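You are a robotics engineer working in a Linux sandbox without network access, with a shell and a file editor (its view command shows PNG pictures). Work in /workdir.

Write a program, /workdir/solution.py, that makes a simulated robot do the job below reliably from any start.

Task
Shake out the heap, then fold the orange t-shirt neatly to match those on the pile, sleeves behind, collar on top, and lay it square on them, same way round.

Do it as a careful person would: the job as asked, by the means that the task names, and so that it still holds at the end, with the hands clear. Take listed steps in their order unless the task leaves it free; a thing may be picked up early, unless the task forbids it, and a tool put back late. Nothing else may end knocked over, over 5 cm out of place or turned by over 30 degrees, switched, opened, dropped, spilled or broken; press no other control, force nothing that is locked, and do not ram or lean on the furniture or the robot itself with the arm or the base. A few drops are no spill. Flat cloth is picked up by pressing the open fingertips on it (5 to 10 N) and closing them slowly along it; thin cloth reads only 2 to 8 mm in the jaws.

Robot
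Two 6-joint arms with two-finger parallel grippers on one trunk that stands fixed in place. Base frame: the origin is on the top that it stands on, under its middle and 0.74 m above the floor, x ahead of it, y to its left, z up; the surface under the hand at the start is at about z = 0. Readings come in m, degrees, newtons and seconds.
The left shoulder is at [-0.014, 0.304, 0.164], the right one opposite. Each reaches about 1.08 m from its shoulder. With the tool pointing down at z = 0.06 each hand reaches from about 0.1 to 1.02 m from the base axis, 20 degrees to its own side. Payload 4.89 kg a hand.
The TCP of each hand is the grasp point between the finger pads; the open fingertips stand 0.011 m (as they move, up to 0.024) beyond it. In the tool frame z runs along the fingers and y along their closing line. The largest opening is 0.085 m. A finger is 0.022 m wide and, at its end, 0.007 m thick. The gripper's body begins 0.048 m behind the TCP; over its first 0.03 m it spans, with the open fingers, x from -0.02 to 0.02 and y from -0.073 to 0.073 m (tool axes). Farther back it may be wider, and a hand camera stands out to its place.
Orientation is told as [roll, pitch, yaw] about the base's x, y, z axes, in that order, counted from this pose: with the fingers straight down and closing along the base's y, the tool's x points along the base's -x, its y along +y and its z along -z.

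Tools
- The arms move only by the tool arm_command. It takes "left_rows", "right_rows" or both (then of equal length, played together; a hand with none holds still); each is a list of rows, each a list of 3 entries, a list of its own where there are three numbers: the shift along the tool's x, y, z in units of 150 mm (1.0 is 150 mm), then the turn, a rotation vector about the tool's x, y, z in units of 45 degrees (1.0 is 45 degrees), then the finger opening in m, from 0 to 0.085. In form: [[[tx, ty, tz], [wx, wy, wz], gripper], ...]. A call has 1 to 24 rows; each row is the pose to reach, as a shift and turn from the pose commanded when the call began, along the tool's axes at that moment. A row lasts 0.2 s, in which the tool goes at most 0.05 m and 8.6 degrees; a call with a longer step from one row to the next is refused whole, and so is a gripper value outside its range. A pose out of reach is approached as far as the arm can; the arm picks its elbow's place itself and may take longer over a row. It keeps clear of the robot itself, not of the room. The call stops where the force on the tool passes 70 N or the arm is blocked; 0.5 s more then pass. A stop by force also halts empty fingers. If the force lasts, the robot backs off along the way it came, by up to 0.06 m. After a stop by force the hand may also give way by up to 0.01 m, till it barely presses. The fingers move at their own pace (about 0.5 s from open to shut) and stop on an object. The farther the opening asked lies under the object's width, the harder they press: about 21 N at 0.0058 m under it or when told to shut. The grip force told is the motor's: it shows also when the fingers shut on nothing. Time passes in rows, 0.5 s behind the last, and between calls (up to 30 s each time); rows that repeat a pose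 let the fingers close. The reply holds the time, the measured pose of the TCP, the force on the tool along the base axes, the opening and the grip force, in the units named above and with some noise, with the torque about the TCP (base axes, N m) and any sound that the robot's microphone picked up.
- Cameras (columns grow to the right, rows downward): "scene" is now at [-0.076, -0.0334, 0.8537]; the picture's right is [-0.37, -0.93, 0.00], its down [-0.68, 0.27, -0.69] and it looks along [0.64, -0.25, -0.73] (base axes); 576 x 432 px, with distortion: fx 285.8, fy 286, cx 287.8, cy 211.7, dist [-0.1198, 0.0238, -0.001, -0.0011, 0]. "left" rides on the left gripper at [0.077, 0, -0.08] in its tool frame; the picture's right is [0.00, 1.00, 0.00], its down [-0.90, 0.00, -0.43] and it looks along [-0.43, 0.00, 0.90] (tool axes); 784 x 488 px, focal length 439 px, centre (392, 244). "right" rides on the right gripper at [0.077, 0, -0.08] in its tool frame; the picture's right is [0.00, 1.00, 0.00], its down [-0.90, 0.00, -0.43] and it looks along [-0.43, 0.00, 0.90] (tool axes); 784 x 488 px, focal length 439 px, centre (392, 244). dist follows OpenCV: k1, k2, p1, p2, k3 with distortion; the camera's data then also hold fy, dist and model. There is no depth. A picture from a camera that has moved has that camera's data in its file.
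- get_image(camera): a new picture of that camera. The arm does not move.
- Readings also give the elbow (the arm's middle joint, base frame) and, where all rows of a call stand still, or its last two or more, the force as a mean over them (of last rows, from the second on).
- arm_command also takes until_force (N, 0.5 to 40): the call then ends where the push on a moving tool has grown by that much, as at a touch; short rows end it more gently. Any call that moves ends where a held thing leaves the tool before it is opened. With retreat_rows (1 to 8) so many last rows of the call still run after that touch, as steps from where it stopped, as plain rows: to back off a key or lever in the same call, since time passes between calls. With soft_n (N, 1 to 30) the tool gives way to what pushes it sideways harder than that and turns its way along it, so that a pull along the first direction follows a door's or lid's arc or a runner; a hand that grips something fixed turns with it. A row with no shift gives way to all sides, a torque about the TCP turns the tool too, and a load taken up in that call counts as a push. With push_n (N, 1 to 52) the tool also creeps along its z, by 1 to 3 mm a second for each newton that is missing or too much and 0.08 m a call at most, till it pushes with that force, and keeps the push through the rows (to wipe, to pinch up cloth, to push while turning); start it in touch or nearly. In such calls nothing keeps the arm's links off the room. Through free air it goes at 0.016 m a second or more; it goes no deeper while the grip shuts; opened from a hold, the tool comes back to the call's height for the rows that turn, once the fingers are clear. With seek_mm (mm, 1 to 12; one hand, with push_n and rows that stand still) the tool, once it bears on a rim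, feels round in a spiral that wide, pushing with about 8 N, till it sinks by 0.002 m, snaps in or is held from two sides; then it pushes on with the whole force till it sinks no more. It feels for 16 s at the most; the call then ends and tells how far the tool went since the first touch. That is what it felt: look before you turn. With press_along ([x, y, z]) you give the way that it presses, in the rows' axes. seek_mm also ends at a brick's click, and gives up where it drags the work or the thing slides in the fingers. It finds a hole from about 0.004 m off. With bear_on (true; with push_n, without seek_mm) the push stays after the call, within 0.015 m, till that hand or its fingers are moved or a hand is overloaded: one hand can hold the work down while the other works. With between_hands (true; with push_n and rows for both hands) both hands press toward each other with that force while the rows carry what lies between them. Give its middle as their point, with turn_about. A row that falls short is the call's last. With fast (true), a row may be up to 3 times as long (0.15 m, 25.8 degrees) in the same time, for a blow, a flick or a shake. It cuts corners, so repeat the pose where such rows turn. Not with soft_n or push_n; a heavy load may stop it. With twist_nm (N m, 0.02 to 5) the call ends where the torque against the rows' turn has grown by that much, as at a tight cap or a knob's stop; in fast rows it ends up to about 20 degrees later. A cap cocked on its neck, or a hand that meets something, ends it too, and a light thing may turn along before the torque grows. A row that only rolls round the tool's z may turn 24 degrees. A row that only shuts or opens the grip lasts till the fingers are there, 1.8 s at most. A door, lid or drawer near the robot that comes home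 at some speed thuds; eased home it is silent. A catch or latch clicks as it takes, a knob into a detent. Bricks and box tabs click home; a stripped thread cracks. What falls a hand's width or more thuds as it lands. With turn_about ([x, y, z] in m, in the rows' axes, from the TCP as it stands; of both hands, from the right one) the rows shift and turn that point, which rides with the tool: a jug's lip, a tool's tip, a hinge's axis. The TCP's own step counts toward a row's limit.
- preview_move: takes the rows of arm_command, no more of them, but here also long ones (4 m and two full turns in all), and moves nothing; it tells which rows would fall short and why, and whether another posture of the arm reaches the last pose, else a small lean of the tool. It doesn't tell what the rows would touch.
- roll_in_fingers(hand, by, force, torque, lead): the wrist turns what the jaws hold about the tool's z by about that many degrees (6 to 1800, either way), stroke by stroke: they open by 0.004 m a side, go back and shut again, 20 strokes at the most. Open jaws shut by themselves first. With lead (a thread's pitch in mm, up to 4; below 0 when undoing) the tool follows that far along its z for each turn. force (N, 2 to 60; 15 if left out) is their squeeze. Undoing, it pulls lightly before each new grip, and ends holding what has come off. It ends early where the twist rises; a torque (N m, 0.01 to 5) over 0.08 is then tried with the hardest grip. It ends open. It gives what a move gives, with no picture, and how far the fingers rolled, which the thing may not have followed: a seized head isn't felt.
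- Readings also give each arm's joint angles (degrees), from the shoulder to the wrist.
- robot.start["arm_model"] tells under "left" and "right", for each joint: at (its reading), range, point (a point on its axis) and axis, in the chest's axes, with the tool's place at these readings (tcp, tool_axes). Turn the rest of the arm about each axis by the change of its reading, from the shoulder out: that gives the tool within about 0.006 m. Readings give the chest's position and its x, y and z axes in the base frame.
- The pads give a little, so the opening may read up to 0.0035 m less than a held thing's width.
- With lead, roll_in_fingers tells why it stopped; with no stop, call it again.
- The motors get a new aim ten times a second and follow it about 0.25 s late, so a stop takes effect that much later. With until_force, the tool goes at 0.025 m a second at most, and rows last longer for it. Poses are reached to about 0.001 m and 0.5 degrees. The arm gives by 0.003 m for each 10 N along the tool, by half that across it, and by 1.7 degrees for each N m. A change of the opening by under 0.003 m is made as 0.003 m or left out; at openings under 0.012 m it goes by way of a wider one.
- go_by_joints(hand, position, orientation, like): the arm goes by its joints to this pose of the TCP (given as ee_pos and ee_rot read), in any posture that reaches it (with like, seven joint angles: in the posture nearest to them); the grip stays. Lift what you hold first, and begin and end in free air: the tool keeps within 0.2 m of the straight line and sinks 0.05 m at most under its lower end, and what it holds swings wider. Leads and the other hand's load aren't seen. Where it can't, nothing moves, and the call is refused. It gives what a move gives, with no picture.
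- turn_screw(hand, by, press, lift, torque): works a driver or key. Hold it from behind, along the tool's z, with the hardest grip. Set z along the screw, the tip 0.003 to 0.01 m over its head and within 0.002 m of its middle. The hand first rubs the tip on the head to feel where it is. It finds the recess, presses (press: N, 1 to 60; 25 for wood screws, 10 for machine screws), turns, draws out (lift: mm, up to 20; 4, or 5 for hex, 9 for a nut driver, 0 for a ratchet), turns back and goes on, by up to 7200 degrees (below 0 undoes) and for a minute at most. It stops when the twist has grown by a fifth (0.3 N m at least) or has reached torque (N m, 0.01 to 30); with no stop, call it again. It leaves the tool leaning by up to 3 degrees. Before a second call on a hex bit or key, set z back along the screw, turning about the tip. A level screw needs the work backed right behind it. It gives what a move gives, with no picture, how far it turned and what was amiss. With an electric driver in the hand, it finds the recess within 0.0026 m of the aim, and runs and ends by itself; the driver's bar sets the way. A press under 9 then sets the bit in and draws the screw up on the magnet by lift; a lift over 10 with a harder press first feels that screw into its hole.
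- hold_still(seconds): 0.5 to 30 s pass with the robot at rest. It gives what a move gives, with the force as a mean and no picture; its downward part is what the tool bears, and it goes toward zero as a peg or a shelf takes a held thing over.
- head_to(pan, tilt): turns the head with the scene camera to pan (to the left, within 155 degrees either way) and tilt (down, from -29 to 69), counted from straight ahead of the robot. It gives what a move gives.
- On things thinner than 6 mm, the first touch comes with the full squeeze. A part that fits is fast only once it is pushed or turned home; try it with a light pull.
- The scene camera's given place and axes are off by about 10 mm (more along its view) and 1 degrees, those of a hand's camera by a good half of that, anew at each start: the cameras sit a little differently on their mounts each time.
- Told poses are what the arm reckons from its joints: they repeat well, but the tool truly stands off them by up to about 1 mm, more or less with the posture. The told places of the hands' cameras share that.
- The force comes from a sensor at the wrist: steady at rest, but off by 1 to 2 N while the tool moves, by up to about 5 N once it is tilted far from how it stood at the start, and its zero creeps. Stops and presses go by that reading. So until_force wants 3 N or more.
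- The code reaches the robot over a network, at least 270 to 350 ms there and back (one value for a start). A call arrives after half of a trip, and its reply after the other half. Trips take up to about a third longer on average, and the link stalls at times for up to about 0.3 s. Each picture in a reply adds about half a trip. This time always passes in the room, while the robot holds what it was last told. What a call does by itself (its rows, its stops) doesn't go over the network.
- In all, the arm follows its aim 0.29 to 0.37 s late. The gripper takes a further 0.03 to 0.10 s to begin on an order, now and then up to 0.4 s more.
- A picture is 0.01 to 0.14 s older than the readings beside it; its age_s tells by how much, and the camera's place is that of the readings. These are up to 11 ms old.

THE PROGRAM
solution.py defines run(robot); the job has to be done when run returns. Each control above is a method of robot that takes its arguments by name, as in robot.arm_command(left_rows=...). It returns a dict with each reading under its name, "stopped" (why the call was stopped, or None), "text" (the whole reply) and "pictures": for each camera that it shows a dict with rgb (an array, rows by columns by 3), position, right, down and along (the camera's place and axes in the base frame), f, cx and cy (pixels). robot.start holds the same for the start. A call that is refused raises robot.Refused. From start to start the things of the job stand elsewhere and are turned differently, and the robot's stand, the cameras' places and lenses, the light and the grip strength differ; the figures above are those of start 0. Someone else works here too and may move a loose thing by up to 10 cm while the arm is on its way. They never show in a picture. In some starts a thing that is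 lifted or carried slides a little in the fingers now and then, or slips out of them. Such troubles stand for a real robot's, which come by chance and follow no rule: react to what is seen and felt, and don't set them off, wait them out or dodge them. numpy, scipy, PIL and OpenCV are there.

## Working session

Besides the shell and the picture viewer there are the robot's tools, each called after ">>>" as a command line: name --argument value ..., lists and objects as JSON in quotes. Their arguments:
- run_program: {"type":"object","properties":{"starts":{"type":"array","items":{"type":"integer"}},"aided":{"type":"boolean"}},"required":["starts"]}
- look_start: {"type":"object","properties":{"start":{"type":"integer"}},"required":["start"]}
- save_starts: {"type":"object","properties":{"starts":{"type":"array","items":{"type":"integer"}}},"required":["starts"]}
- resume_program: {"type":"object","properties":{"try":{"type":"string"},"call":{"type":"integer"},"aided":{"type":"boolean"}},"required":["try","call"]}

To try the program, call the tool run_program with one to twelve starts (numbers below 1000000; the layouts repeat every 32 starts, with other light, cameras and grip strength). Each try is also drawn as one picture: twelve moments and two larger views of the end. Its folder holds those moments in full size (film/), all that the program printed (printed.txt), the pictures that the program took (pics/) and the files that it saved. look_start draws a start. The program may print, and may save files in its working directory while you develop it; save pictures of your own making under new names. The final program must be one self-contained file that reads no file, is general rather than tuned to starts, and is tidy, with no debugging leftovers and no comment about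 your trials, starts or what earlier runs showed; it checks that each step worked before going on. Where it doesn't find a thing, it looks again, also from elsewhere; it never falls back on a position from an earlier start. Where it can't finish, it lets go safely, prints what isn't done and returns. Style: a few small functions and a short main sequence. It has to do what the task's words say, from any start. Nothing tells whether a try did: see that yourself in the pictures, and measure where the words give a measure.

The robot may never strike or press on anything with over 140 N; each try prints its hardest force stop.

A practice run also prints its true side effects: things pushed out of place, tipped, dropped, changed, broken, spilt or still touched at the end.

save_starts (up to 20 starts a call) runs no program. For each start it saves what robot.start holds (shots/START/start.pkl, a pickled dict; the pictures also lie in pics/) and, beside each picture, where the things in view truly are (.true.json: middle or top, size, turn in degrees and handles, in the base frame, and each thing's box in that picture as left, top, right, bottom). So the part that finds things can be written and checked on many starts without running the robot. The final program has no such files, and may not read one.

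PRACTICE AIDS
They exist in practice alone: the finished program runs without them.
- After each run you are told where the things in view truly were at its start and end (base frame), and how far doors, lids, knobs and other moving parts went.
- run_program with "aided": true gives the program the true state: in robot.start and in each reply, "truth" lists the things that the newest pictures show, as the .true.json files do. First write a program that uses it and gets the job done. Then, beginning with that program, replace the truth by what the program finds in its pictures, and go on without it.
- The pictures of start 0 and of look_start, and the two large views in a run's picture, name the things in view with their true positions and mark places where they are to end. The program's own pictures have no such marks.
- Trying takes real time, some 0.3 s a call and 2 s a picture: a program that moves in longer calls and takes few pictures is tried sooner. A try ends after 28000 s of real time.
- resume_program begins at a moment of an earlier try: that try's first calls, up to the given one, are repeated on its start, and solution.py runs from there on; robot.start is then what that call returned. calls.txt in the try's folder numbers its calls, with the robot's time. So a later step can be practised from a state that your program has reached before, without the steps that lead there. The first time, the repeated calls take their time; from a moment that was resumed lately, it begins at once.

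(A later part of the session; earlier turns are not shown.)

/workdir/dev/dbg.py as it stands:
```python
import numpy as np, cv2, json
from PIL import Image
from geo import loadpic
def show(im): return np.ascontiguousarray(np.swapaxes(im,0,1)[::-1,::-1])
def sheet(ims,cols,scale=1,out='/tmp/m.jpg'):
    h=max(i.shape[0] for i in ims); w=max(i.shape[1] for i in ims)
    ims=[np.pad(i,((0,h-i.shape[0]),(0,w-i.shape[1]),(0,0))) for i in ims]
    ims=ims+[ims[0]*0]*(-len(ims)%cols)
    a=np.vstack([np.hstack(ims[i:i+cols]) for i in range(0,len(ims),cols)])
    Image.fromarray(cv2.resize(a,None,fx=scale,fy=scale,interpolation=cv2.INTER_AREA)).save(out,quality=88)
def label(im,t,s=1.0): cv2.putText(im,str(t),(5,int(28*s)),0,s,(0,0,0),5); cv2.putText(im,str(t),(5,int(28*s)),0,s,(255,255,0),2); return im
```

```bash
cd /workdir; cat dev/v/c_cell.py
```

```text
# ---------------------------------------------------------------- the robot at work

class Moved(Trouble):
    """The shirt is not where it was seen, or the fingers found nothing there."""


class Cell:
    def __init__(self, robot):
        self.robot, self.state, self.room = robot, robot.start, Room()
        self.grip = np.full(2, OPEN)
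        self.cast = self.fix = self.shirt = self.dropped_at = None

    def reading(self, hand, name):
        return np.array(self.state[f"{HANDS[hand]}_{name}"])

    def axes(self, hand):
        return Rotation.from_euler("xyz", self.reading(hand, "ee_rot"), degrees=True).as_matrix() @ DOWN

    def pose(self, hand):
        axes, joints = self.axes(hand), self.reading(hand, "joint angles")
        turn = np.cross(UP, -axes[:, 2])
        turn *= np.arccos(np.clip(-axes[2, 2], -1, 1)) / max(norm(turn), 1e-9)
        yaw = np.radians(joints[0] - joints[6]) * (2 * hand - 1)
        yaw += wrap(heading((Rotation.from_rotvec(-turn).as_matrix() @ axes @ DOWN)[:, 0]) - yaw)
        return np.array([*(self.reading(hand, "ee_pos") + TIP * axes[:, 2]), *np.degrees([yaw, turn[1], -turn[0]])])

    def stance(self):
        return np.array([self.pose(hand) for hand in BOTH])

    def holds(self, hand):
        return self.grip[hand] == 0 and self.reading(hand, "gripper_width") > 0.0012

    def send(self, path, hands=BOTH, **options):
        """One call along this path, with the fingers at their present setting."""
        for hand in hands:
            poses, axes = np.array(path)[:, hand], self.axes(hand)
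            goals = tool_axes(poses)
            shifts = (poses[:, :3] - TIP * goals[:, :, 2] - self.reading(hand, "ee_pos")) @ axes / 0.15
            turns = Rotation.from_matrix(axes.T @ goals).as_rotvec(degrees=True) / 45
            options[HANDS[hand] + "_rows"] = [[s.tolist(), t.tolist(), float(self.grip[hand])] for s, t in zip(shifts, turns)]
        self.state = self.robot.arm_command(**options)
        if "passed its limit" in (self.state["stopped"] or ""):
            raise Trouble("a hand met something")

    def fingers(self, hands, opening, **options):
        self.grip[hands] = opening
        self.send([self.stance()], hands, **options)

    def follow(self, path):
        """Goes along the path, takes it up again where a call ends early, and tells whether it arrived."""
        setbacks = 0
        while len(path) and setbacks < 3:
            path = divided([self.stance(), *path], 0.047, 8)[1:]
            self.send(path[:24])
            off = norm((path[:24] - self.stance()) * [1, 1, 1, 0.002, 0.002, 0.002]).max(1)
            setbacks += off[-1] > 0.015
            path = path[len(off) if off[-1] <= 0.015 else min(off.argmin() + 1, len(off) - 1):]
        return len(path) == 0

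    def eased(self, stances, share, tied=False):
        wished = divided([self.stance(), *stances], 0.07, 30)
        give = freedom(wished, share)
        give[0] = 0
        return self.room.ease(wished, give, tied)

    def travel(self, goal):
        """Takes the empty hands to this stance: together or, where they would meet, one after the other."""
        now, options = self.stance(), []
        ways = [[goal], [[goal[0], now[1]], goal], [[now[0], goal[1]], goal], [[REST[0], now[1]], [REST[0], goal[1]], goal], [REST, goal]]
        for way in ways:
            options.append(self.eased(np.array(way), 0.3))
            if options[-1][2] > min(0, self.room.gaps(np.array([now, goal])).min() - 0.005):
                break
        self.grip[:] = OPEN
        return self.follow(max(options, key=lambda option: option[2])[0][1:])

    # ------------------------------------------------------------ looking

    def picture(self, hand):
        pic = self.robot.get_image(camera=HANDS[hand])["pictures"][HANDS[hand]]
        return pic if self.fix is None else corrected(dict(pic, cast=self.cast[hand]), self.fix[hand])

    def watch_from(self, *poses):
        self.travel(np.array(poses, float))
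        return [self.picture(hand) for hand in BOTH]

    def overview(self, shift=0.0):
        return self.watch_from([0.42 - shift, -0.02 + shift, 0.47, 90, 0, 10], [0.42 - shift, -0.26 + shift, 0.47, -90, 0, -10])

    def survey(self):
        """Calibrates the hand cameras and finds the table and the pile."""
        pics = [self.robot.start["pictures"][name] for name in HANDS]
        pics += self.watch_from([0.38, 0.06, 0.33, 0, 0, 0], [0.42, -0.24, 0.33, 0, 0, 0])
        pics += self.watch_from([0.38, 0.06, 0.38, -80, 0, 0], [0.42, -0.24, 0.38, -135, 0, 0])
        pics += self.overview()
        self.cast = [colour_cast(pics[hand::2]) for hand in BOTH]
        pics = [dict(pic, cast=self.cast[k % 2]) for k, pic in enumerate(pics)]
        self.fix = calibrate(pics)
        pics = [corrected(pic, self.fix[k % 2]) for k, pic in enumerate(pics)]
        cloth, wood, _, seen = from_above(pics[-2:], 0.0)
        self.room.table = find_table(cloth, wood, seen)
        for shift in (0.08, 0.16, 0.0):
            cloth, _, white, _ = from_above(pics, PILE_TOP)
            shapes = [Shape(mask, white) for mask in parts(cloth, 0.015)]
            for shape in sorted(shapes, key=lambda s: (s.area > 0.1, -s.centre[1]))[:2]:
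                if self.measure_pile(shape.centre):
                    return
            pics = self.overview(shift)
        raise Trouble("the pile is not in view")

    def look_down(self, point, height):
        """The cloth at this point as a hand camera sees it from straight above."""
        hand = int(point[1] < -0.1)
        views = np.array([REST] * 19)
        views[:, hand] = [[*(point - 0.06 * unit(a)), 0.36, np.degrees(a), *(22 * unit(a))] for a in np.radians(np.arange(-135, 136, 15))]
        self.travel(views[(shortfall(self.room.gaps(views)) + abs(views[:, hand, 3] - self.pose(hand)[3]) / 1000).argmin()])
        cloth, _, white, _ = from_above([self.picture(hand)], height)
        if self.room.pile is not None and not self.room.ground(point):
            cloth &= self.room.off_pile(GRID) > 0.02
        masks = parts(cloth & (norm(GRID - point) < 0.3))
        return Shape(min(masks, key=lambda mask: norm(GRID[mask] - point).mean()), white) if masks else None

    def measure_pile(self, near):
        shape = self.look_down(near, PILE_TOP - 0.01)
        if shape is None or shape.emblem is None:
            return False
        frame, size = shape.rectangle(heading(shape.emblem - shape.centre))
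        if abs(size - PACKET).max() > 0.035 or shape.area < 0.85 * size.prod():
            return False
        self.room.pile, self.room.pile_size = frame, size
        return True

    def look(self):
        """The shirt as it lies now."""
        for shift in (0.0, 0.0, 0.1):
            cloth, wood, white, _ = from_above(self.overview(shift), 0.006)
            off_pile = self.room.off_pile(GRID)
            if wood[off_pile < -0.015].mean() > 0.08 and self.measure_pile(self.room.pile[:2]):
                continue
            cloth &= local(self.room.table, GRID).max(-1) < 0.04
            masks = parts(cloth & (off_pile > 0.02), 0.012) or parts(cloth)
            if masks:
                self.shirt = Shape(masks[0], white)
                return self.shirt
        raise Trouble("the shirt is not in view")

    # ------------------------------------------------------------ handling cloth

    def aim(self, path, hands):
        """Hovers over the path's pinch and shifts it by as much as the cloth's edge is seen to be off from there."""
        if not self.travel(path[0]):
            raise Trouble("the hands did not get over the shirt")
        shifts = np.stack(np.meshgrid(*[np.arange(-0.04, 0.041, 0.004)] * 2), -1).reshape(-1, 2)
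        for hand in hands:
            pose = path[STEPS, hand]
            cloth, _, _, seen = from_above([self.picture(hand)], pose[2] + 0.003)
            near = seen & (norm(GRID - pose[:2]) < 0.05) & (self.room.off_pile(GRID) > 0.015)
            if near.sum() > 400:
                wrong = ((sample(self.shirt.field, GRID[near] - shifts[:, None]) > 0) != cloth[near]).mean(1)
                best = (wrong + 2 * norm(shifts)).argmin()
                if wrong[best] > 0.2 or norm(shifts[best]) > 0.03:
                    raise Moved("the shirt has been moved")
                path[1:STEPS + 2, hand, :2] += shifts[best]

    def pinch(self, path, hands=BOTH, opening=0.04):
        """Presses the open fingertips on the cloth and closes them along it."""
        self.aim(path, hands)
        down, missing = path[1:STEPS + 1].copy(), hands
        down[-1, :, 2] += 0.011 * np.sin(np.radians(norm(down[-1, :, 4:])))
        for _ in range(3):
            self.grip[missing] = opening
            self.follow(down)
            self.fingers(missing, 0, push_n=7)
            missing = [hand for hand in hands if not self.holds(hand)]
            if not missing:
                return
            self.fingers(missing, opening)
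            down = np.array([self.stance()] * 2)
            for hand in missing:
                down[:, hand, :2] = self.shirt.inset(down[0, hand, :2], self.shirt.depth(down[:1, hand, :2])[0] + 0.008)
                down[:, hand, 2] += [0.025, 0.001]
        self.release(hands)
        raise Moved("the fingers found no cloth")

    def release(self, hands=BOTH, sweep=(0, 0)):
        """Opens the fingers, brushes the cloth's edge flat with them if asked, and draws them back."""
        self.dropped_at = self.stance()[hands, :2].mean(0)
        self.fingers(hands, 0.03)
        away = np.array([self.stance()] * 3)
        away[:, hands, :2] += sweep
        away[1:, hands, :3] -= 0.03 * tool_axes(away[0, hands])[..., 2]
        away[2, hands, 2] += 0.1
        self.follow(self.eased(away, 0.15)[0][1:])

    def shake(self, hands, depth):
        """Jerks the hands down and up again, as far as the arms have room."""
        dips = self.stance() - np.linspace(0, depth, 5)[:, None, None] * RISE
        low = dips[np.cumprod(self.room.gaps(dips[1:]).min(-1) > -0.005).sum()]
        self.send([low, dips[0], low, dips[0], dips[0]], hands, fast=True)

    def stretch(self, path, limit):
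        """Draws the hands apart till the cloth is taut; gives the path with the hands that far apart."""
        now = self.stance()
        if limit > norm(now[0, :2] - now[1, :2]) + 0.01:
            self.send(divided(self.eased(apart(now[None], limit), 0.05, True)[0], 0.047, 8)[1:25], until_force=3)
        now = self.stance()
        return self.eased(apart(path, norm(now[0, :2] - now[1, :2]) - (0.02 if self.state["stopped"] else 0)), 0.12, True)[0][1:]


def apart(path, span):
    """The path with the hands at this distance from each other."""
    line = path[:, 0, :2] - path[:, 1, :2]
    step = (span / norm(line)[:, None] - 1) * line / 2
    return path + np.stack([step, -step], 1) @ np.eye(2, 6)
```

```bash
cd /workdir; cat dev/v/d_task.py; cat dev/v/y_var.py; cat dev/v/z_dev.py
```

```text
# ---------------------------------------------------------------- hanging the shirt up and laying it down

LIFT, HANG = STEPS + 1, 4 * STEPS + 1


def line_frame(a, b):
    """The frame between two grips, with b on its right."""
    return np.array([*(a + b) / 2, heading(b - a) + np.pi / 2])


def hang_tracks(start, span, ends, end_span, height, way=1):
    """Tracks that lift cloth from the start frame till it hangs and draw it down onto the table, to the end frames."""
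    ends = ends + [0, 0, np.pi * (way < 0)]
    hang = ends - way * (height - 0.02) * unit(ends[:, 2]) @ np.eye(2, 3)
    start = np.broadcast_to(start, ends.shape)
    frames = np.stack([start, between(start, hang, 0.2), between(start, hang, 0.6), hang, between(hang, ends), ends], 1)
    keys = zip([span] * 3 + [end_span] * 3, [0.002, 0.35 * height, 0.85 * height, height, height / 2, 0.014])
    return track(frames, [[(sign * width / 2, 0, z, 0, 0) for sign in ((-1, 1) if span else (0,))] for width, z in keys])


def pinch_track(frames, a, b):
    a, b = np.array(a), np.array(b)
    return track(frames[:, None], [[(*a, 0.002, 0, 0), (*b, 0.002, 0, 0)]], np.degrees(heading(b - a)) - 90)


def dangle(cell, shirt):
    """Lifts the shirt by one place, shakes it, and draws it out on the table so that its lowest part lies last."""
    compact = bool(shirt.area < 0.034 and cell.dropped_at is None or cell.room.ground(shirt.centre))
    if compact:
        starts = [np.append(shirt.inset(shirt.centre, 0.03), angle) for angle in (0, np.pi / 2)]
    else:
        ends = [shirt.hull[norm(shirt.hull - (shirt.centre if cell.dropped_at is None else cell.dropped_at)).argmax()]]
        ends.append(shirt.hull[norm(shirt.hull - ends[0]).argmax()])
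        starts = [np.append(shirt.inset(end, 0.012), heading(shirt.centre - end) + turn) for turn in (np.pi / 2, 0) for end in ends]
    rope = [(-0.07, 0.02), (0.07, 0.02), (-0.09, -0.3), (0.09, -0.3), (-0.06, -0.55), (0.06, -0.55)]
    goals, costs = cell.room.choose(rope, lambda frames: [hang_tracks(starts[0], 0, frames, 0, 0.66), pinch_track(frames, (0, 0), (0, -0.5))])
    tracks = np.vstack([hang_tracks(start, 0, goals, 0, 0.66) for start in starts])
    tracks[:, 0, 0, 2] += cell.room.ground(tracks[:, 0, 0, :2])
    _, path = cell.room.plan(tracks, np.concatenate([costs + dislike for dislike in (0, 3, 1, 4)[:len(starts)]]))
    if not (compact and take_from_top(cell, path)):
        cell.pinch(path, RIGHT)
    cell.follow(path[LIFT + compact:HANG])
    cell.shake(RIGHT, 0.12)
    cell.follow(path[HANG:])
    cell.release(RIGHT)


def take_from_top(cell, path):
    """Grips a heap no deeper than it takes to get hold of it."""
    cell.aim(path, RIGHT)
    for stance in divided(path[1:STEPS], 0.025, 90)[1:]:
        cell.grip[RIGHT] = 0.04
        cell.follow([stance])
        cell.fingers(RIGHT, 0)
        if cell.holds(1):
            return True
        cell.fingers(RIGHT, 0.04)
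    return False


def spread(cell, grips, reach, height, footprint, ways, then):
    """Takes the shirt by two places, stretches and shakes it, and draws it down flat."""
    start, span = line_frame(*grips), norm(grips[1] - grips[0])
    options = []
    for way in ways:
        def tracks(frames):
            return [hang_tracks(start, span, frames, max(reach, span), height, way), pinch_track(frames, *mirror(then, way))]
        goals, costs = cell.room.choose(mirror(footprint, way), tracks)
        options.append((tracks(goals)[0], costs))
    _, path = cell.room.plan(*map(np.concatenate, zip(*options)))
    rise = cell.room.ease(apart(path[STEPS:HANG], span), freedom(path[STEPS:HANG], 0.12), True)[0]
    cell.pinch(path)
    cell.follow(rise[1:])
    path = cell.stretch(path[HANG - 1:], reach)
    cell.follow(path[:1])
    cell.shake(BOTH, 0.1)
    cell.follow(path[1:])
    cell.release()


def spread_by_ends(cell, shirt):
    ends = shirt.ends()
    if norm(ends[1] - ends[0]) < 0.4:
        return dangle(cell, shirt)
    footprint = [(-0.29, 0), (0.29, 0), (-0.22, -0.2), (0.22, -0.2), (-0.12, -0.35), (0.12, -0.35)]
    spread(cell, [shirt.inset(end, 0.012) for end in ends], 0.58, 0.42, footprint, (1, -1), footprint[:2])


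def spread_by_lobe(cell, shirt):
    """Takes the tip that lies farthest from the shape's long axis, and the nearer end."""
    ends = shirt.ends()
    depths = abs(local(line_frame(*ends), shirt.hull)[:, 1])
    tip = shirt.hull[depths.argmax()]
    if depths.max() < 0.15:
        return dangle(cell, shirt)
    footprint = [(-0.22, 0), (0.22, 0), (-0.24, -0.2), (0.24, -0.2), (-0.2, -0.42), (0.2, -0.42)]
    spread(cell, [shirt.inset(point, 0.012) for point in (tip, ends[norm(ends - tip).argmin()])], 0.42, 0.5, footprint, (1, -1), footprint[:2])


def spread_by_side(cell, shirt, frame, side):
    """Takes the cuff and the hem's corner of one side and lays the shirt down with its print up."""
    grips = np.array([shirt.inset(point, 0.012) for point in place(frame, mirror([CUFF, HEM], side))])[::side]
    held = line_frame(CUFF, HEM)
    footprint = mirror(local(held, [(0.28, 0.38), (0.182, 0), (0.058, 0.498), (-0.14, 0.465), (-0.182, 0.3), (-0.182, 0)]), side)
    then = mirror(local(held, FOLD_GRIPS), side)
    spread(cell, grips, norm(CUFF - HEM) + 0.03, 0.5, footprint, [1 if print_up(shirt, frame) else -1], then)


def print_up(shirt, frame):
    return shirt.emblem is not None and norm(local(frame, shirt.emblem) - EMBLEM) < 0.04


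def shake_out(cell):
    """Works on the shirt till it lies open with its print up; gives its frame."""
    moves, side_holds = itertools.cycle([dangle, dangle, spread_by_ends, spread_by_lobe]), 0
    for _ in range(18):
        shirt, around = cell.look(), np.radians(np.arange(0, 360, 5))
        sides = sorted(((*shirt.match(mirror(OPEN_SIDE, side), around), side) for side in (-1, 1)), key=lambda item: -item[0])
        smooth = [(side, frame) for share, frame, side in sides if share > 0.86 and print_up(shirt, frame) and shirt.area > 0.165]
        if smooth:
            return smooth
        try:
            side_holds = side_holds + 1 if sides[0][0] > 0.7 and side_holds < 3 else 0
            if side_holds:
                spread_by_side(cell, shirt, *sides[0][1:])
            else:
                next(moves)(cell, shirt)
        except Trouble as trouble:
            print("trying again:", trouble)
            let_go(cell)
    raise Trouble("the shirt does not come to lie open")


# ---------------------------------------------------------------- folding

def side_tracks(frames, side, crease=FOLD + 0.009):
    arcs = [[(side * (crease + (a - crease) * np.cos(s)), b, 0.014 + 0.85 * (a - crease) * np.sin(s), -side * 40 * max(2 * s / np.pi - 1, 0), 0)
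             for a, b in (CUFF, HEM)] for s in np.radians(np.arange(0, 181, 45))]
    tracks = track(frames[:, None], arcs, 0)
    tracks[:, 0, :, 2] = 0.002
    return tracks


def cross_tracks(frames, grips=((-0.087, 0.462), (0.087, 0.462))):
    arc = [(1, 0.004, 0), (0.8, 0.14, 0), (0.5, 0.2, 0.3), (0.22, 0.12, 0.8), (0.03, 0.026, 1)]
    return track(frames[:, None], [[(a, share * b, z, 12 * np.sign(a), -V["lean"] * tilt) for a, b in grips] for share, z, tilt in arc], V["twist"])


def pile_tracks(frames, pile, size=PACKET, ground=0.0, inward=0.0):
    half, edge, H = size[0] / 2 - 0.022, size[1] / 2 - 0.016, V["H"]
    pile = np.broadcast_to(pile, frames.shape)
    keys = [(frames, edge, ground + 0.008, 0), (frames, edge - 0.05, ground + 0.11, 0), (between(frames, pile), edge - 0.16, ground + H, 0),
            (pile, -0.15, ground + H, 0), (pile, 0.03, 0.13, 25), (pile, edge, PILE_TOP + 0.02, 30)]
    spots = [[(inward - half, along, z, -12, tilt), (half, along, z, 12, tilt)] for _, along, z, tilt in keys]
    return track(np.stack([key[0] for key in keys], 1), spots)


def turn_over(cell, sides):
    """Lifts the shirt along one fold line and lays it on its front, with that side folded onto its back."""
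    options, layouts = [], []
    for side, frame in sides:
        grips = place(frame, mirror(FOLD_GRIPS, side))[::side]
        start, span = line_frame(*grips), norm(grips[1] - grips[0])

        def tracks(frames):
            ends = np.c_[place(frames, [(-side * FOLD, FOLD_GRIPS[:, 1].mean())])[:, 0], frames[:, 2] + side * np.pi / 2]
            packets = np.c_[place(frames, [(0, LENGTH / 4)])[:, 0], frames[:, 2]]
            return [hang_tracks(start, span, ends, span + 0.006, 0.42, -1), side_tracks(frames, side)[:, ::2],
                    cross_tracks(frames)[:, ::2], pile_tracks(packets, cell.room.pile)[:, [0, 2, 3, 5]]]
        goals, costs = cell.room.choose(whole(OPEN_SIDE, FOLDED_SIDE, side), tracks)
        options.append((tracks(goals)[0], costs))
        layouts += [(side, goal) for goal in goals]
    number, path = cell.room.plan(*map(np.concatenate, zip(*options)))
    cell.pinch(path)
    cell.follow(path[LIFT:HANG])
    cell.shake(BOTH, 0.04)
    cell.follow(path[HANG:])
    cell.release()
    return layouts[number]


def check(cell, outline, frame, complaint):
    shirt = cell.look()
    share, frame = shirt.match(outline, frame[2] + np.radians(np.arange(-60, 61, 5)))
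    if share < 0.75 or shirt.emblem is not None:
        raise Trouble(complaint)
    return frame


def carry(cell, tracks, opening=0.04, sweep=(0, 0)):
    _, path = cell.room.plan(tracks, 2 * np.arange(len(tracks)))
    cell.pinch(path, BOTH, opening)
    cell.follow(path[LIFT:])
    cell.release(BOTH, sweep)


def fold_side(cell, side, frame):
    frame = check(cell, whole(OPEN_SIDE, FOLDED_SIDE, side), frame, "the shirt did not come down flat")
    carry(cell, side_tracks(frame[None], side), sweep=-side * V["sweep_b"] * unit(frame[2] - np.pi / 2))
    return frame


def fold_across(cell, frame):
    """Folds the collar's end over onto the hem; gives the packet's frame, headed to the fold, and its size."""
    frame = check(cell, whole(FOLDED_SIDE, FOLDED_SIDE), frame, "the sides are not folded straight")
    spots = local(frame, cell.shirt.points)
    grips = []
    for edge, sign in zip(np.percentile(spots[abs(spots[:, 1] - 0.44) < 0.015, 0], [1, 99]), (1, -1)):
        across = edge + sign * V["in_a"]
        grips.append((across, spots[abs(spots[:, 0] - across) < 0.005, 1].max() - V["in_b"]))
    carry(cell, cross_tracks(frame[None], grips), V["w"], -V["sweep"] * unit(frame[2]))
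    return np.array([*place(frame, [(0, LENGTH / 4)])[0], frame[2]])


def check_packet(shirt, near):
    if shirt is None or shirt.emblem is None:
        raise Trouble("the shirt's front is not on top")
    frame, size = shirt.rectangle(near)
    if abs(size - PACKET).max() > 0.045 or shirt.area < 0.8 * size.prod():
        raise Trouble("the folded shirt is not square")
    return frame, size


def lay_on_pile(cell, frame):
    cell.measure_pile(cell.room.pile[:2])
    cell.shirt = cell.look_down(frame[:2], 0.012)
    frame, size = check_packet(cell.shirt, frame[2])
    carry(cell, np.vstack([pile_tracks(frame[None], cell.room.pile, size, 0, inward) for inward in (0, 0.025, 0.05)]), 0.045)
    stack = cell.look_down(cell.room.pile[:2], PILE_TOP + 0.005)
    stack.rectangle(cell.room.pile[2])


def let_go(cell):
    if not cell.grip.all():
        cell.release([hand for hand in BOTH if cell.grip[hand] == 0])


def insist(step, *args):
    """Does a step, and begins it anew where the shirt was not found under the fingers."""
    for _ in range(3):
        try:
            return step(*args)
        except Moved as trouble:
            print("looking again:", trouble)
    return step(*args)


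def run(robot):
    cell = Cell(robot)
    cell.survey()
    for _ in range(V["attempts"]):
        try:
            side, frame = insist(lambda: turn_over(cell, shake_out(cell)))
            frame = insist(fold_side, cell, side, frame)
            frame = insist(fold_across, cell, frame)
            return insist(lay_on_pile, cell, frame)
        except Trouble as trouble:
            print("starting again:", trouble)
            let_go(cell)


import os
try: _n = int(os.getcwd().split('start')[-1].split('_')[0])
except ValueError: _n = 0
_C = [dict(twist=0, lean=35, sweep=.03, in_a=.018, in_b=.012, w=.04, sweep_b=.03), dict(twist=0, lean=35, sweep=0, in_a=.018, in_b=.012, w=.03, sweep_b=0),
      dict(twist=90, lean=35, sweep=.03, in_a=.02, in_b=.014, w=.04, sweep_b=.02), dict(twist=0, lean=0, sweep=.04, in_a=.018, in_b=.02, w=.04, sweep_b=.03)]
V = dict(_C[_n % 4], H=[.19, .22, .25][_n % 3], cap=1700, attempts=2)


# ======== development hooks
import os, time, pickle, traceback
from PIL import Image
np.set_printoptions(suppress=True, precision=3, linewidth=250)
T0 = time.time(); CELLS = []; COUNT = [0]; PICS = []; CALLS = [0]
class Enough(BaseException): pass
def log(*a):
    t = CELLS[0].state['time'] if CELLS else 0
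    with open('log.txt', 'a') as f: f.write(f'[{time.time()-T0:5.0f} {t:4.0f} #{CALLS[0]}] ' + ' '.join(map(str, a)) + '\n')
def hands(c): return ' '.join(f"{'lr'[h]}{c.pose(h)[:3].round(3)}{c.pose(h)[3:].round(0)} F{c.reading(h, 'contact_force').round(0)} w{c.reading(h, 'gripper_width')}" for h in BOTH)
def short(r):
    if isinstance(r, (tuple, list)): return '(' + ', '.join(short(x) for x in r) + ')'
    if isinstance(r, Shape): return f'Shape(area {r.area:.3f} c {r.centre} emb {r.emblem})'
    if isinstance(r, (float, np.floating)): return f'{r:.3f}'
    if isinstance(r, np.ndarray) and r.ndim > 1: return str(r.shape)
    return str(r)[:80]
def hook(owner, name, before=False, state=False):
    f = owner[name] if isinstance(owner, dict) else getattr(owner, name)
    def g(*a, **k):
        if before: log('>>', name)
        try: r = f(*a, **k)
        except Trouble as e: log('!!', name, e); raise
        if r is not None or state: log(name, short(r) if r is not None else '', hands(CELLS[0]) if state else '')
        return r
    owner.__setitem__(name, g) if isinstance(owner, dict) else setattr(owner, name, g)
def rgb_top(pics, height):
    best = np.zeros(GRID.shape[:2]); out = np.zeros((*best.shape, 3), 'u1')
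    for pic in pics:
        rays = np.dstack([GRID, np.full(best.shape, height)]) - pic['position']; d = np.maximum(rays @ pic['along'], 1e-3)
        u, v = ((pic[c] + pic['f'] * (rays @ pic[x]) / d).astype('f4') for c, x in (('cx', 'right'), ('cy', 'down')))
        w = cv2.remap(colours(pic)[3].astype('f4'), u, v, 1) / (1 + norm(rays[..., :2]))
        out[w > best] = cv2.remap(pic['rgb'], u, v, 1)[w > best]; best = np.maximum(best, w)
    return out
_fa = from_above
def from_above(pics, height):
    PICS[:] = [pics, height]; return _fa(pics, height)
def snap(tag, shape):
    c = CELLS[0]; COUNT[0] += 1; im = rgb_top(*PICS); px = lambda p: np.round((np.asarray(p) - CORNER) / CELL).astype('i4')
    if c.room.pile is not None: cv2.polylines(im, [px(place(c.room.pile, c.room.pile_size / 2 * np.array([[1, 1], [1, -1], [-1, -1], [-1, 1]])))], True, (0, 0, 255))
    cv2.polylines(im, [px(place(c.room.table, [(-1, 0), (0, 0), (0, -.8)]))], False, (0, 0, 255))
    Image.fromarray(np.ascontiguousarray(np.swapaxes(im, 0, 1)[::-1, ::-1][50:])).save(f'top{COUNT[0]:02d}_{tag}.png')
    pickle.dump(dict(mask=None if shape is None else np.packbits(shape.field > 0), emblem=None if shape is None else shape.emblem, table=c.room.table, pile=c.room.pile, size=c.room.pile_size,
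                     height=PICS[1], pics=[dict(p, rgb=cv2.imencode('.jpg', p['rgb'], [1, 97])[1]) for p in PICS[0]]), open(f'view{COUNT[0]:02d}.pkl', 'wb'))
    log('picture', COUNT[0], tag)
_look, _down, _init, _send, _pic = Cell.look, Cell.look_down, Cell.__init__, Cell.send, Cell.picture
def look(c):
    s = _look(c); snap('look', s)
    if time.time() - T0 > V.get('cap', 1e9): raise Enough
    return s
def look_down(c, *a): s = _down(c, *a); snap('down', s); return s
def init(c, r): _init(c, r); CELLS[:] = [c]
def picture(c, h): CALLS[0] += 1; return _pic(c, h)
def send(c, path, hs=BOTH, **k):
    CALLS[0] += 1; gap = c.room.gaps(np.array(path))
    try: _send(c, path, hs, **k)
    finally:
        odd = [l[:200] for l in c.state['text'].split('\n') if 'reach' in l or 'sound' in l or 'heard' in l]
        if c.state['stopped'] or odd or gap.min() < -.012: log('  call:', (c.state['stopped'] or '')[:200], *odd, f'model {gap.min():.3f} k{gap.min(0).argmin()}', hands(c))
Cell.look, Cell.look_down, Cell.__init__, Cell.send, Cell.picture = look, look_down, init, send, picture
_aim = Cell.aim
def aim(c, path, hs):
    old = path[STEPS, :, :2].copy(); _aim(c, path, hs); log('aim', *(path[STEPS, :, :2] - old))
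Cell.aim = aim
_rel = Cell.release
def release(c, *a): log('release', hands(c)); _rel(c, *a)
Cell.release = release
for n in ('pinch', 'stretch'): hook(Cell, n, state=True)
for n in ('look', 'look_down'): hook(Cell, n)
for n in ('match', 'rectangle'): hook(Shape, n)
for n in ('plan', 'choose'): hook(Room, n)
for n in ('find_table',): hook(globals(), n)
hook(globals(), 'take_from_top', state=True)
for n in ('dangle', 'spread_by_ends', 'spread_by_lobe', 'spread_by_side', 'turn_over', 'fold_side', 'fold_across', 'lay_on_pile'): hook(globals(), n, True)
_run = run
def run(robot):
    try: _run(robot)
    except Enough: log('time cap')
    except Exception: log(traceback.format_exc()); raise
    log('end')
```

```bash
cd /workdir; ls runs/ | tr '\n' ' '; ls runs/009_start67 | tr '\n' ' '; cat runs/009_start67/log.txt | cut -c1-230; nproc
```

```text
002_start1 004_start0 005_start10 005_start12 005_start15 005_start19 005_start4 005_start6 005_start7 005_start8 006_start10 006_start11 006_start12 006_start13 006_start19 006_start20 006_start23 006_start27 006_start4 006_start6 006_start7 006_start8 007_start32 007_start33 007_start34 007_start35 007_start36 007_start38 007_start41 007_start44 007_start48 007_start51 007_start53 007_start58 008_start12 008_start13 008_start19 008_start20 008_start21 008_start24 008_start25 008_start6 009_start64 009_start65 009_start66 009_start67 009_start68 009_start70 009_start74 009_start75 009_start76 009_start80 009_start83 009_start85 calls.txt film film.png log.txt pics printed.txt solution.py top01_down.png top02_look.png top03_look.png top04_look.png top05_down.png top06_down.png top07_down.png view01.pkl view02.pkl view03.pkl view04.pkl view05.pkl view06.pkl view07.pkl [   30   15 #9] find_table [ 0.913 -0.228  0.794] 
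[   42   23 #11] picture 1 down
[   42   23 #11] look_down Shape(area 0.045 c [0.255 0.171] emb [0.295 0.21 ]) 
[   42   23 #11] rectangle ([0.254 0.171 0.802], [0.206 0.226]) 
[   49   26 #14] picture 2 look
[   49   26 #14] look Shape(area 0.189 c [ 0.463 -0.317] emb [ 0.412 -0.267]) 
[   50   26 #14] match (1.000, [ 0.643 -0.491  2.368]) 
[   50   26 #14] match (1.000, [ 0.641 -0.494  2.359]) 
[   50   26 #14] >> turn_over
[   53   26 #14] choose ((6, 3), [0.29  0.285 0.29  0.357 0.356 0.355]) 
[   57   26 #14] choose ((6, 3), [0.35  0.35  0.351 0.237 0.351 0.346]) 
[   57   26 #14] plan (6, (19, 2, 6)) 
[   76   41 #17] aim [-0.004 -0.   ] [ 0.004 -0.   ]
[  310   50 #19] pinch  l[ 0.404 -0.084  0.002][-46.   0.   0.] F[0. 0. 7.] w0.0044 r[ 0.72  -0.4    0.007][-46. -19.  19.] F[-2. -0.  7.] w0.0041
[  692   63 #23] release l[0.459 0.128 0.014][-144.   -0.   -0.] F[ 0. -0. -0.] w0.0031 r[ 0.098 -0.138  0.015][-144.   30.   -8.] F[1. 0. 0.] w0.0031
[  738   67 #25] turn_over (1, [ 0.153 -0.232  0.635]) 
[  738   67 #25] >> fold_side
[  755   76 #29] picture 3 look
[  755   76 #29] look Shape(area 0.148 c [ 0.373 -0.118] emb None) 
[  755   76 #29] match (0.967, [ 0.147 -0.226  0.634]) 
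[  755   76 #29] plan (0, (16, 2, 6)) 
[  767   84 #32] aim [ 0.004 -0.   ] [-0. -0.]
[  815   89 #34] pinch  l[ 0.599 -0.214  0.003][36. -0.  0.] F[-1.  1.  8.] w0.0027 r[ 0.259 -0.351  0.005][36. 17. 12.] F[1. 2. 7.] w0.0031
[  877   92 #35] release l[0.43  0.011 0.012][ 36. -24.  32.] F[ 0. -1.  1.] w0.0027 r[ 0.199 -0.269  0.012][ 36. -18.  38.] F[-2. -0.  2.] w0.0027
[  913   96 #37] fold_side [ 0.147 -0.226  0.634] 
[  913   96 #37] >> fold_across
[  926  104 #41] picture 4 look
[  926  104 #41] look Shape(area 0.097 c [ 0.332 -0.072] emb None) 
[  926  104 #41] match (0.853, [ 0.141 -0.221  0.65 ]) 
[  926  104 #41] plan (0, (16, 2, 6)) 
[  938  111 #44] aim [ 0.004 -0.   ] [ 0. -0.]
[  998  117 #46] pinch  l[0.451 0.121 0.005][37. -7. 10.] F[-0.  0.  6.] w0.0044 r[0.563 0.007 0.004][ 37.   7. -10.] F[0. 0. 6.] w0.0027
[ 1100  122 #47] release l[ 0.098 -0.143  0.026][37. -0. 26.] F[ 2. -1.  2.] w0.0044 r[ 0.197 -0.272  0.022][38. 22. -1.] F[-0.  2.  1.] w0.0027
[ 1171  126 #49] fold_across [ 0.238 -0.147  0.65 ] 
[ 1171  126 #49] >> lay_on_pile
[ 1178  130 #51] picture 5 down
[ 1178  130 #51] look_down Shape(area 0.045 c [0.251 0.171] emb [0.296 0.209]) 
[ 1178  130 #51] rectangle ([0.251 0.171 0.811], [0.202 0.227]) 
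[ 1183  134 #53] picture 6 down
[ 1183  134 #53] look_down Shape(area 0.053 c [ 0.184 -0.174] emb [ 0.201 -0.179]) 
[ 1183  134 #53] rectangle ([ 0.181 -0.183  0.685], [0.215 0.263]) 
[ 1184  134 #53] plan (0, (19, 2, 6)) 
[ 1195  141 #56] aim [-0.    -0.004] [-0. -0.]
[ 1346  151 #58] pinch  l[ 0.218 -0.048  0.01 ][-51.  -8.   9.] F[-0.  1.  7.] w0.0065 r[ 0.324 -0.176  0.01 ][129.   7.  -9.] F[-0.  0.  8.] w0.0075
[ 1440  156 #59] release l[0.27  0.313 0.059][-44.  16.  25.] F[ 0. -0.  2.] w0.0054 r[0.392 0.196 0.059][137.  29.  14.] F[-0.  0. -0.] w0.0068
[ 1491  167 #64] picture 7 down
[ 1491  167 #64] look_down Shape(area 0.058 c [0.253 0.175] emb [0.283 0.189]) 
[ 1491  167 #64] rectangle ([0.254 0.175 0.793], [0.238 0.251]) 
[ 1491  167 #64] end
2
```

```bash
cd /workdir; cat dev/tops.py dev/views.py dev/lg.sh dev/strips.py dev/dry.py dev/lib.py
```

```text
import sys, glob, numpy as np, cv2
sys.path.insert(0,'/workdir/dev')
from PIL import Image
from dbg import sheet, label
# usage: tops.py scale cols files...
sc,cols=float(sys.argv[1]),int(sys.argv[2]); ims=[]
for f in sys.argv[3:]:
    im=np.array(Image.open(f).convert('RGB'))[40:480,140:680].copy()
    ims.append(label(im,f.split('start')[1].split('/')[0]+' '+f.split('/')[-1][3:-4],.8))
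sheet(ims,cols,sc)
import sys, pickle; sys.path.insert(0,'/workdir/dev')
from lib import *
from dbg import sheet, label
# usage: views.py scale cols run:k[:i] | file ...
def view(run,k):
    v=pickle.load(open(f'/workdir/runs/{run}/view{k:02d}.pkl','rb'))
    v['pics']=[dict(p,rgb=cv2.imdecode(p['rgb'],1)) for p in v['pics']]; return v
if __name__=='__main__':
    ims=[]
    for a in sys.argv[3:]:
        if ':' in a:
            r,k,*i=a.split(':'); r=r.replace('_','_start'); k=int(k)
            if k<0: k+=1+len(glob.glob(f'/workdir/runs/{r}/view*.pkl'))
            im=view(r,k)['pics'][int(i[0]) if i else 0]['rgb']
        else: im=cv2.resize(np.array(Image.open(a).convert('RGB')),(784,488))
        ims.append(label(im.copy(),a[-24:],.8))
    sheet(ims,int(sys.argv[2]),float(sys.argv[1]))
#!/bin/sh
# usage: lg.sh RUN pattern starts...
r=$1; p=$2; shift; shift
for s in "$@"; do echo "== $s"; grep -E "$p" /workdir/runs/${r}_start$s/log.txt | sed 's/approached as far as the arm can//g; s/  */ /g' | cut -c1-${W:-250}; done
import sys; sys.path.insert(0,'/workdir/dev')
from views import *
S=load_src(); np.set_printoptions(precision=3,suppress=True,linewidth=200)
def shape(v):
    m=np.unpackbits(v['mask'])[:850*700].reshape(850,700)>0; s=S.Shape(m,np.zeros_like(m)); s.emblem=v['emblem']; return s
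if __name__=='__main__':
  for a in sys.argv[1:]:
    r,k=a.split(':'); s=shape(view(r.replace('_','_start'),int(k)))
    o=S.whole(S.FOLDED_SIDE,S.FOLDED_SIDE) if s.area<.12 else S.whole(S.OPEN_SIDE,S.FOLDED_SIDE,1)
    sh,f=s.match(o,np.radians(np.arange(0,360,5)))
    if s.area>.12 and sh<.8: sh,f=s.match(S.whole(S.OPEN_SIDE,S.FOLDED_SIDE,-1),np.radians(np.arange(0,360,5)))
    p=S.local(f,s.points); e=np.array([np.percentile(p[abs(p[:,1]-b)<.01,0],[0,100]) for b in (.03,.15,.25,.35,.44)])
    top=p[p[:,1]>p[:,1].max()-.012]
    print(a,round(sh,2),'edges',e.T[0],e.T[1],'w',np.diff(e).ravel(),'len',p[:,1].min().round(3),p[:,1].max().round(3),'neck',top[:,0].min().round(3),top[:,0].max().round(3))
"""Runs each step on synthetic silhouettes with the kinematic stand-in."""
import sys; sys.path.insert(0,'/workdir/dev')
from lib import *; import time, pickle, inspect
from dbg import *
from fake import Fake
S=load_src(); np.set_printoptions(precision=2,suppress=True,linewidth=220)
VERB=os.environ.get('V'); L=pickle.load(open('/workdir/dev/layouts.pkl','rb'))
S.from_above=lambda *a: [np.zeros(S.GRID.shape[:2],bool)]*4
def shape(poly,emblem=None):
    m=np.zeros(S.GRID.shape[:2],'u1'); cv2.fillPoly(m,[px(S,poly)],1); w=np.zeros_like(m)
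    if emblem is not None: cv2.circle(w,px(S,emblem),24,1,-1)
    return S.Shape(m>0,w>0)
def outline(l,r): return np.vstack([r,S.mirror(l,-1)[::-1]])
def cell(n):
    r=Fake(n); c=S.Cell(r); l=L[n]; a=np.radians(round(l['angle']/45)*45)
    c.room.table=np.array([*(l['hi'][0]*S.unit(a)+l['hi'][1]*S.unit(a-np.pi/2)),a])
    p=l['pile'][0] if l['pile'] else l['guess']
    c.room.pile=np.array([*p[0],np.radians(p[1])]); c.room.pile_size=np.array([.215,.244])
    c.picture=lambda h: None; c.measure_pile=lambda p: (c.look_down(p,0),1)
    def look_down(*a):
        S.Cell.look_down(c,*a); return c.look()
    c.look_down=look_down
    c.notes=[]; c.worst=1; c.goals=[]
    ch,pl,es=c.room.choose,c.room.plan,c.room.ease
    def choose(foot,tr):
        t=time.time(); r=ch(foot,tr); c.notes.append(f'ch {r[1][0]:.1f} ({time.time()-t:.1f}s)'); c.goals+=[(g,np.array(foot)) for g in r[0]]; return r
    def ease(*a): r=es(*a); c.eases.append(r); return r
    def plan(*a):
        t=time.time(); c.eases=[]
        try: r=pl(*a)
        except S.Trouble:
            e=max(c.eases,key=lambda e:e[2]); g=c.room.gaps(e[0]); i,j=np.unravel_index(g.argmin(),g.shape)
            c.notes.append(f"best {e[2]:.3f} at {i} {'LRG'[j//25]}{j%25} {e[0][i,0]} {e[0][i,1]}"); raise
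        e=[e for e in c.eases if e[0] is r[1]][0]; c.notes.append(f'pl#{r[0]} {e[1]:.0f} {e[2]:.3f} ({len(c.eases)},{time.time()-t:.1f}s)'); c.plan=r[1]
        if c.goals: c.goal=c.goals[r[0]%len(c.goals)]
        return r
    c.eases=[]; c.room.choose,c.room.plan,c.room.ease=choose,plan,ease
    send=c.send
    def s2(path,hands=S.BOTH,**k):
        g=c.room.gaps(np.array(path)); i,j=np.unravel_index(g.argmin(),g.shape); c.worst=min(c.worst,g.min())
        if VERB and g.min()<-.008: print('        !','/'.join(f.function for f in inspect.stack()[1:4]),i,len(path),'LRG'[j//25],j%25,g.min().round(3),*np.array(path)[i])
        send(path,hands,**k); r.yaw_hint={h:np.array(path)[-1,h,3] for h in hands}; r.fix_joints()
    c.send=s2
    c.overview()
    return c
def draw(c,title,polys):
    im=np.full((*S.GRID.shape[:2],3),90,'u1'); im[c.room.free(S.GRID)>0]=(215,190,150)
    cv2.polylines(im,[px(S,S.place(c.room.pile,c.room.pile_size/2*np.array([[1,1],[1,-1],[-1,-1],[-1,1]])))],True,(0,0,255),2)
    for p,col in zip(polys,((200,100,30),(0,140,0),(0,0,0))): cv2.polylines(im,[px(S,p)],True,col,2)
    for h in (0,1): p=c.plan[S.STEPS:,h]; col=[(255,0,0),(0,0,255)][h]; cv2.polylines(im,[px(S,p[:,:2])],False,col,2); cv2.circle(im,px(S,p[0,:2]),6,col,-1)
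    return label(show(im)[60:560,130:730].copy(),title,.9)
def step(c,name,f):
    c.notes.clear(); c.goals.clear(); c.worst=1; t=c.state['time']; t0=time.time()
    try: r=f()
    except S.Trouble as e: r=None; c.notes.append('TROUBLE '+str(e))
    c.overview()
    print('   ',name,*c.notes,'worst',np.round(c.worst,3),f"{c.state['time']-t:.0f}s cpu {time.time()-t0:.0f}",flush=True); return r
def fold(c,frame,ims,n,sides=(-1,1)):
    full=S.place(frame,outline(S.OPEN_SIDE,S.OPEN_SIDE)); c.shirt=shape(full,S.place(frame,[S.EMBLEM])[0])
    r=step(c,'A',lambda:S.turn_over(c,[(s,frame) for s in sides]))
    if r is None: return
    side,f=r; half=S.place(f,S.whole(S.OPEN_SIDE,S.FOLDED_SIDE,side)); ims.append(draw(c,f'{n} A side {side}',[full,half]))
    def shows(*a):
        def look(): c.shirt=shape(*a); return c.shirt
        c.look=look
    shows(half); f2=step(c,'B',lambda:S.fold_side(c,side,f))
    if f2 is None: return
    shows(S.place(f,outline(S.FOLDED_SIDE,S.FOLDED_SIDE))); r=step(c,'C',lambda:S.fold_across(c,f2))
    pk=S.place(f2,[(-.1075,0),(.1075,0),(.1075,.245),(-.1075,.245)]); shows(pk,S.place(f2,[(0,.17)])[0])
    if r is not None: step(c,'D',lambda:S.lay_on_pile(c,r)); ims.append(draw(c,f'{n} D',[pk]))
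def laid_frame(c,side):
    g,foot=c.goal; w=S.place(g,foot); P=S.mirror([(0.28, 0.38), (0.182, 0), (0.058, 0.498), (-0.14, 0.465), (-0.182, 0.3), (-0.182, 0)],side)
    hem=(w[1]+w[5])/2; f=np.array([*hem,S.heading(w[4]-w[5])]); return f,int(np.sign(S.local(f,w[1])[0]))
if __name__=='__main__':
    ims=[]
    for n in map(int,sys.argv[1:]):
        c=cell(n); sh=L[n]['shirt']; print(n); sides=(-1,1)
        if sh['lies_open']>.9:
            q=np.array(sh['own_corners'])[:,:2]; hem=(q[0]+q[1])/2; frame=np.array([*hem,S.heading(np.array(sh['neck'][:2])-hem)])
        else:
            ctr=np.array(sh['centre'][:2]); c.shirt=shape(ctr+.09*S.unit(np.arange(12)*np.pi/6)); step(c,'dangle',lambda:S.dangle(c,c.shirt))
            g,foot=c.goal; rope=S.place(g,[(-.02,0),(.02,0),(.08,-.3),(.02,-.52),(-.02,-.52),(-.08,-.3)]); ims.append(draw(c,f'{n} dangle',[rope]))
            c.shirt=shape(rope)
            step(c,'ends',lambda:S.spread_by_ends(c,c.shirt)); g,foot=c.goal; tri=S.place(g,np.array(foot)[[0,1,5]]); ims.append(draw(c,f'{n} ends',[rope,tri]))
            c.shirt=shape(tri); step(c,'lobe',lambda:S.spread_by_lobe(c,c.shirt)); g,foot=c.goal; ims.append(draw(c,f'{n} lobe',[tri,S.place(g,np.array(foot)[[0,1,5,4]])]))
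            side=1-2*(n%2); held=S.line_frame(*S.mirror([S.CUFF,S.HEM],side)[::side]); frame=np.array([0,0,g[2]-held[2]+np.pi/2]); frame[:2]=g[:2]-S.place(frame,[held[:2]])[0]
            for up in (0,0):
                full=S.place(frame,outline(S.OPEN_SIDE,S.OPEN_SIDE)); c.shirt=shape(full,S.place(frame,[S.EMBLEM])[0] if up else None); old=c.goal
                step(c,f'side {side} {up}',lambda:S.spread_by_side(c,c.shirt,frame,side)); g,foot=c.goal
                if c.goal is not old: ims.append(draw(c,f'{n} side {side} up {up}',[full,S.place(g,np.array(foot)[[1,0,2,3,4,5]])])); frame,side=laid_frame(c,side)
            sides=(side,)
        fold(c,frame,ims,n,sides)
    sheet(ims,7 if len(ims)>8 else 4,.45 if len(ims)>8 else .7,os.environ.get('OUT','/tmp/m.jpg'))
import sys, json, glob, os, numpy as np, types
from PIL import Image
sys.path[:0]=['/workdir','/workdir/dev']
def load_src(parts=('a_see','b_arm','c_cell','d_task','y_var')):
    m=types.ModuleType('S'); src=''.join(open(f'/workdir/dev/v/{p}.py').read() for p in parts)
    open('/tmp/t/S_src.py','w').write(src)
    exec(compile(src,'/tmp/t/S_src.py','exec'),m.__dict__); return m
def pic(path):
    d=json.load(open(path[:-4]+'.json')); d={k:np.array(v) if isinstance(v,list) else v for k,v in d.items()}
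    d['rgb']=np.array(Image.open(path).convert('RGB')); return d
def handpics(run):
    fs=sorted(f for f in glob.glob(run+'/pics/*.png') if 'scene' not in f)
    return [('left' if 'left' in os.path.basename(f) else 'right',pic(f),f) for f in fs]
import cv2
def rgb_top(S, pics, height):
    GRID=S.GRID; best = np.zeros(GRID.shape[:2]); out = np.zeros((*best.shape, 3), 'u1')
    for pic in pics:
        rays = np.dstack([GRID, np.full(best.shape, height)]) - pic['position']; d = np.maximum(rays @ pic['along'], 1e-3)
        u, v = ((pic[c] + pic['f'] * (rays @ pic[x]) / d).astype('f4') for c, x in (('cx', 'right'), ('cy', 'down')))
        w = cv2.remap(S.colours(pic)[3].astype('f4'), u, v, 1) / (1 + S.norm(rays[..., :2]))
        out[w > best] = cv2.remap(pic['rgb'], u, v, 1)[w > best]; best = np.maximum(best, w)
    return out
def px(S,p): return np.round((np.asarray(p)-S.CORNER)/S.CELL).astype('i4')
```

View /workdir/runs/009_start67/film.png

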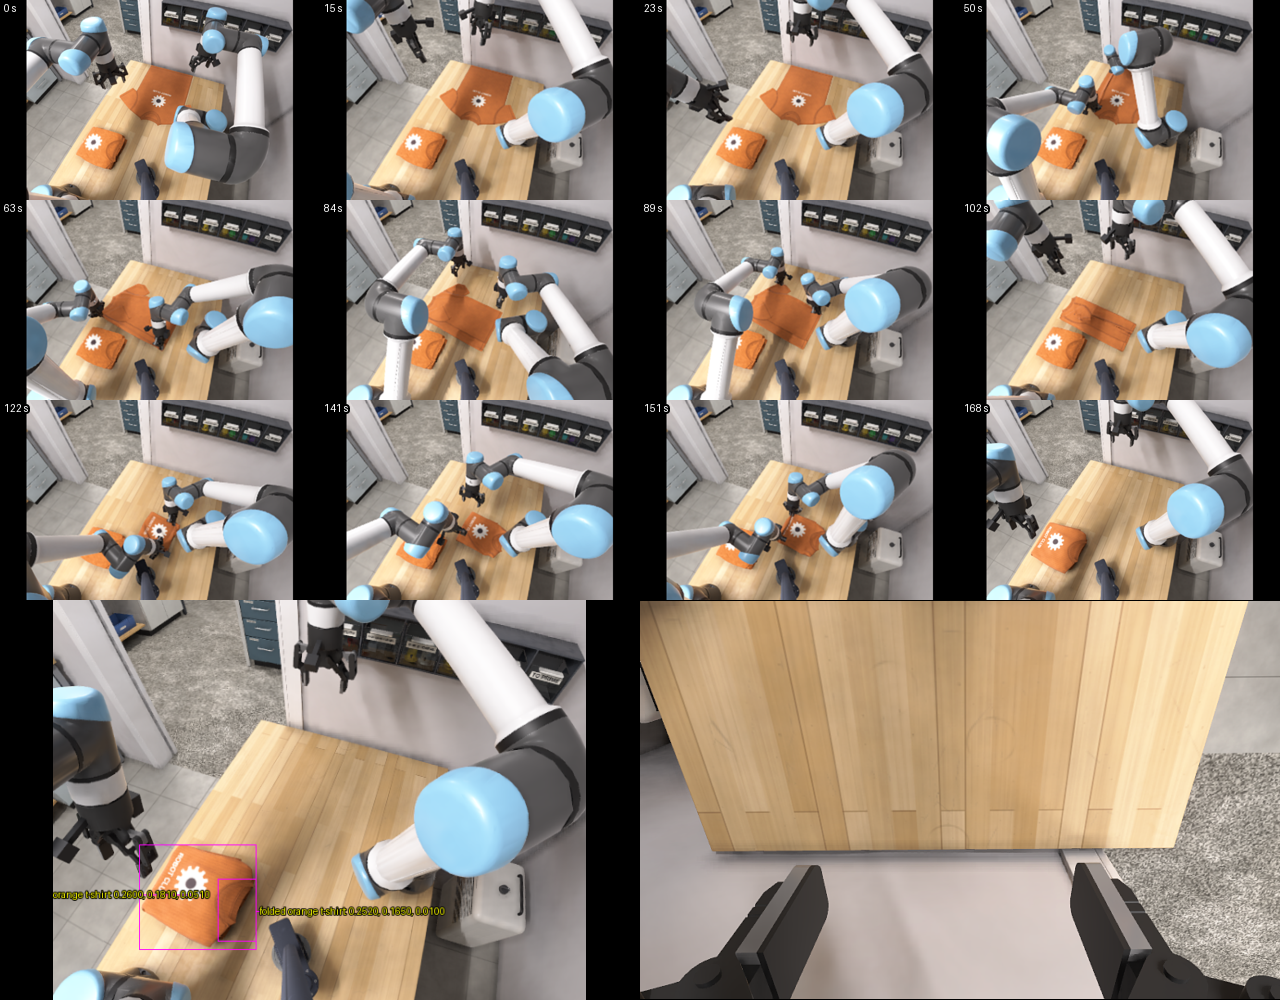

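```bash
cd /workdir; python3 dev/views.py 0.7 3 009_67:1 009_67:3:0 009_67:4:0 009_67:6 009_67:7 009_68:-1
```

```text
(no output)
```

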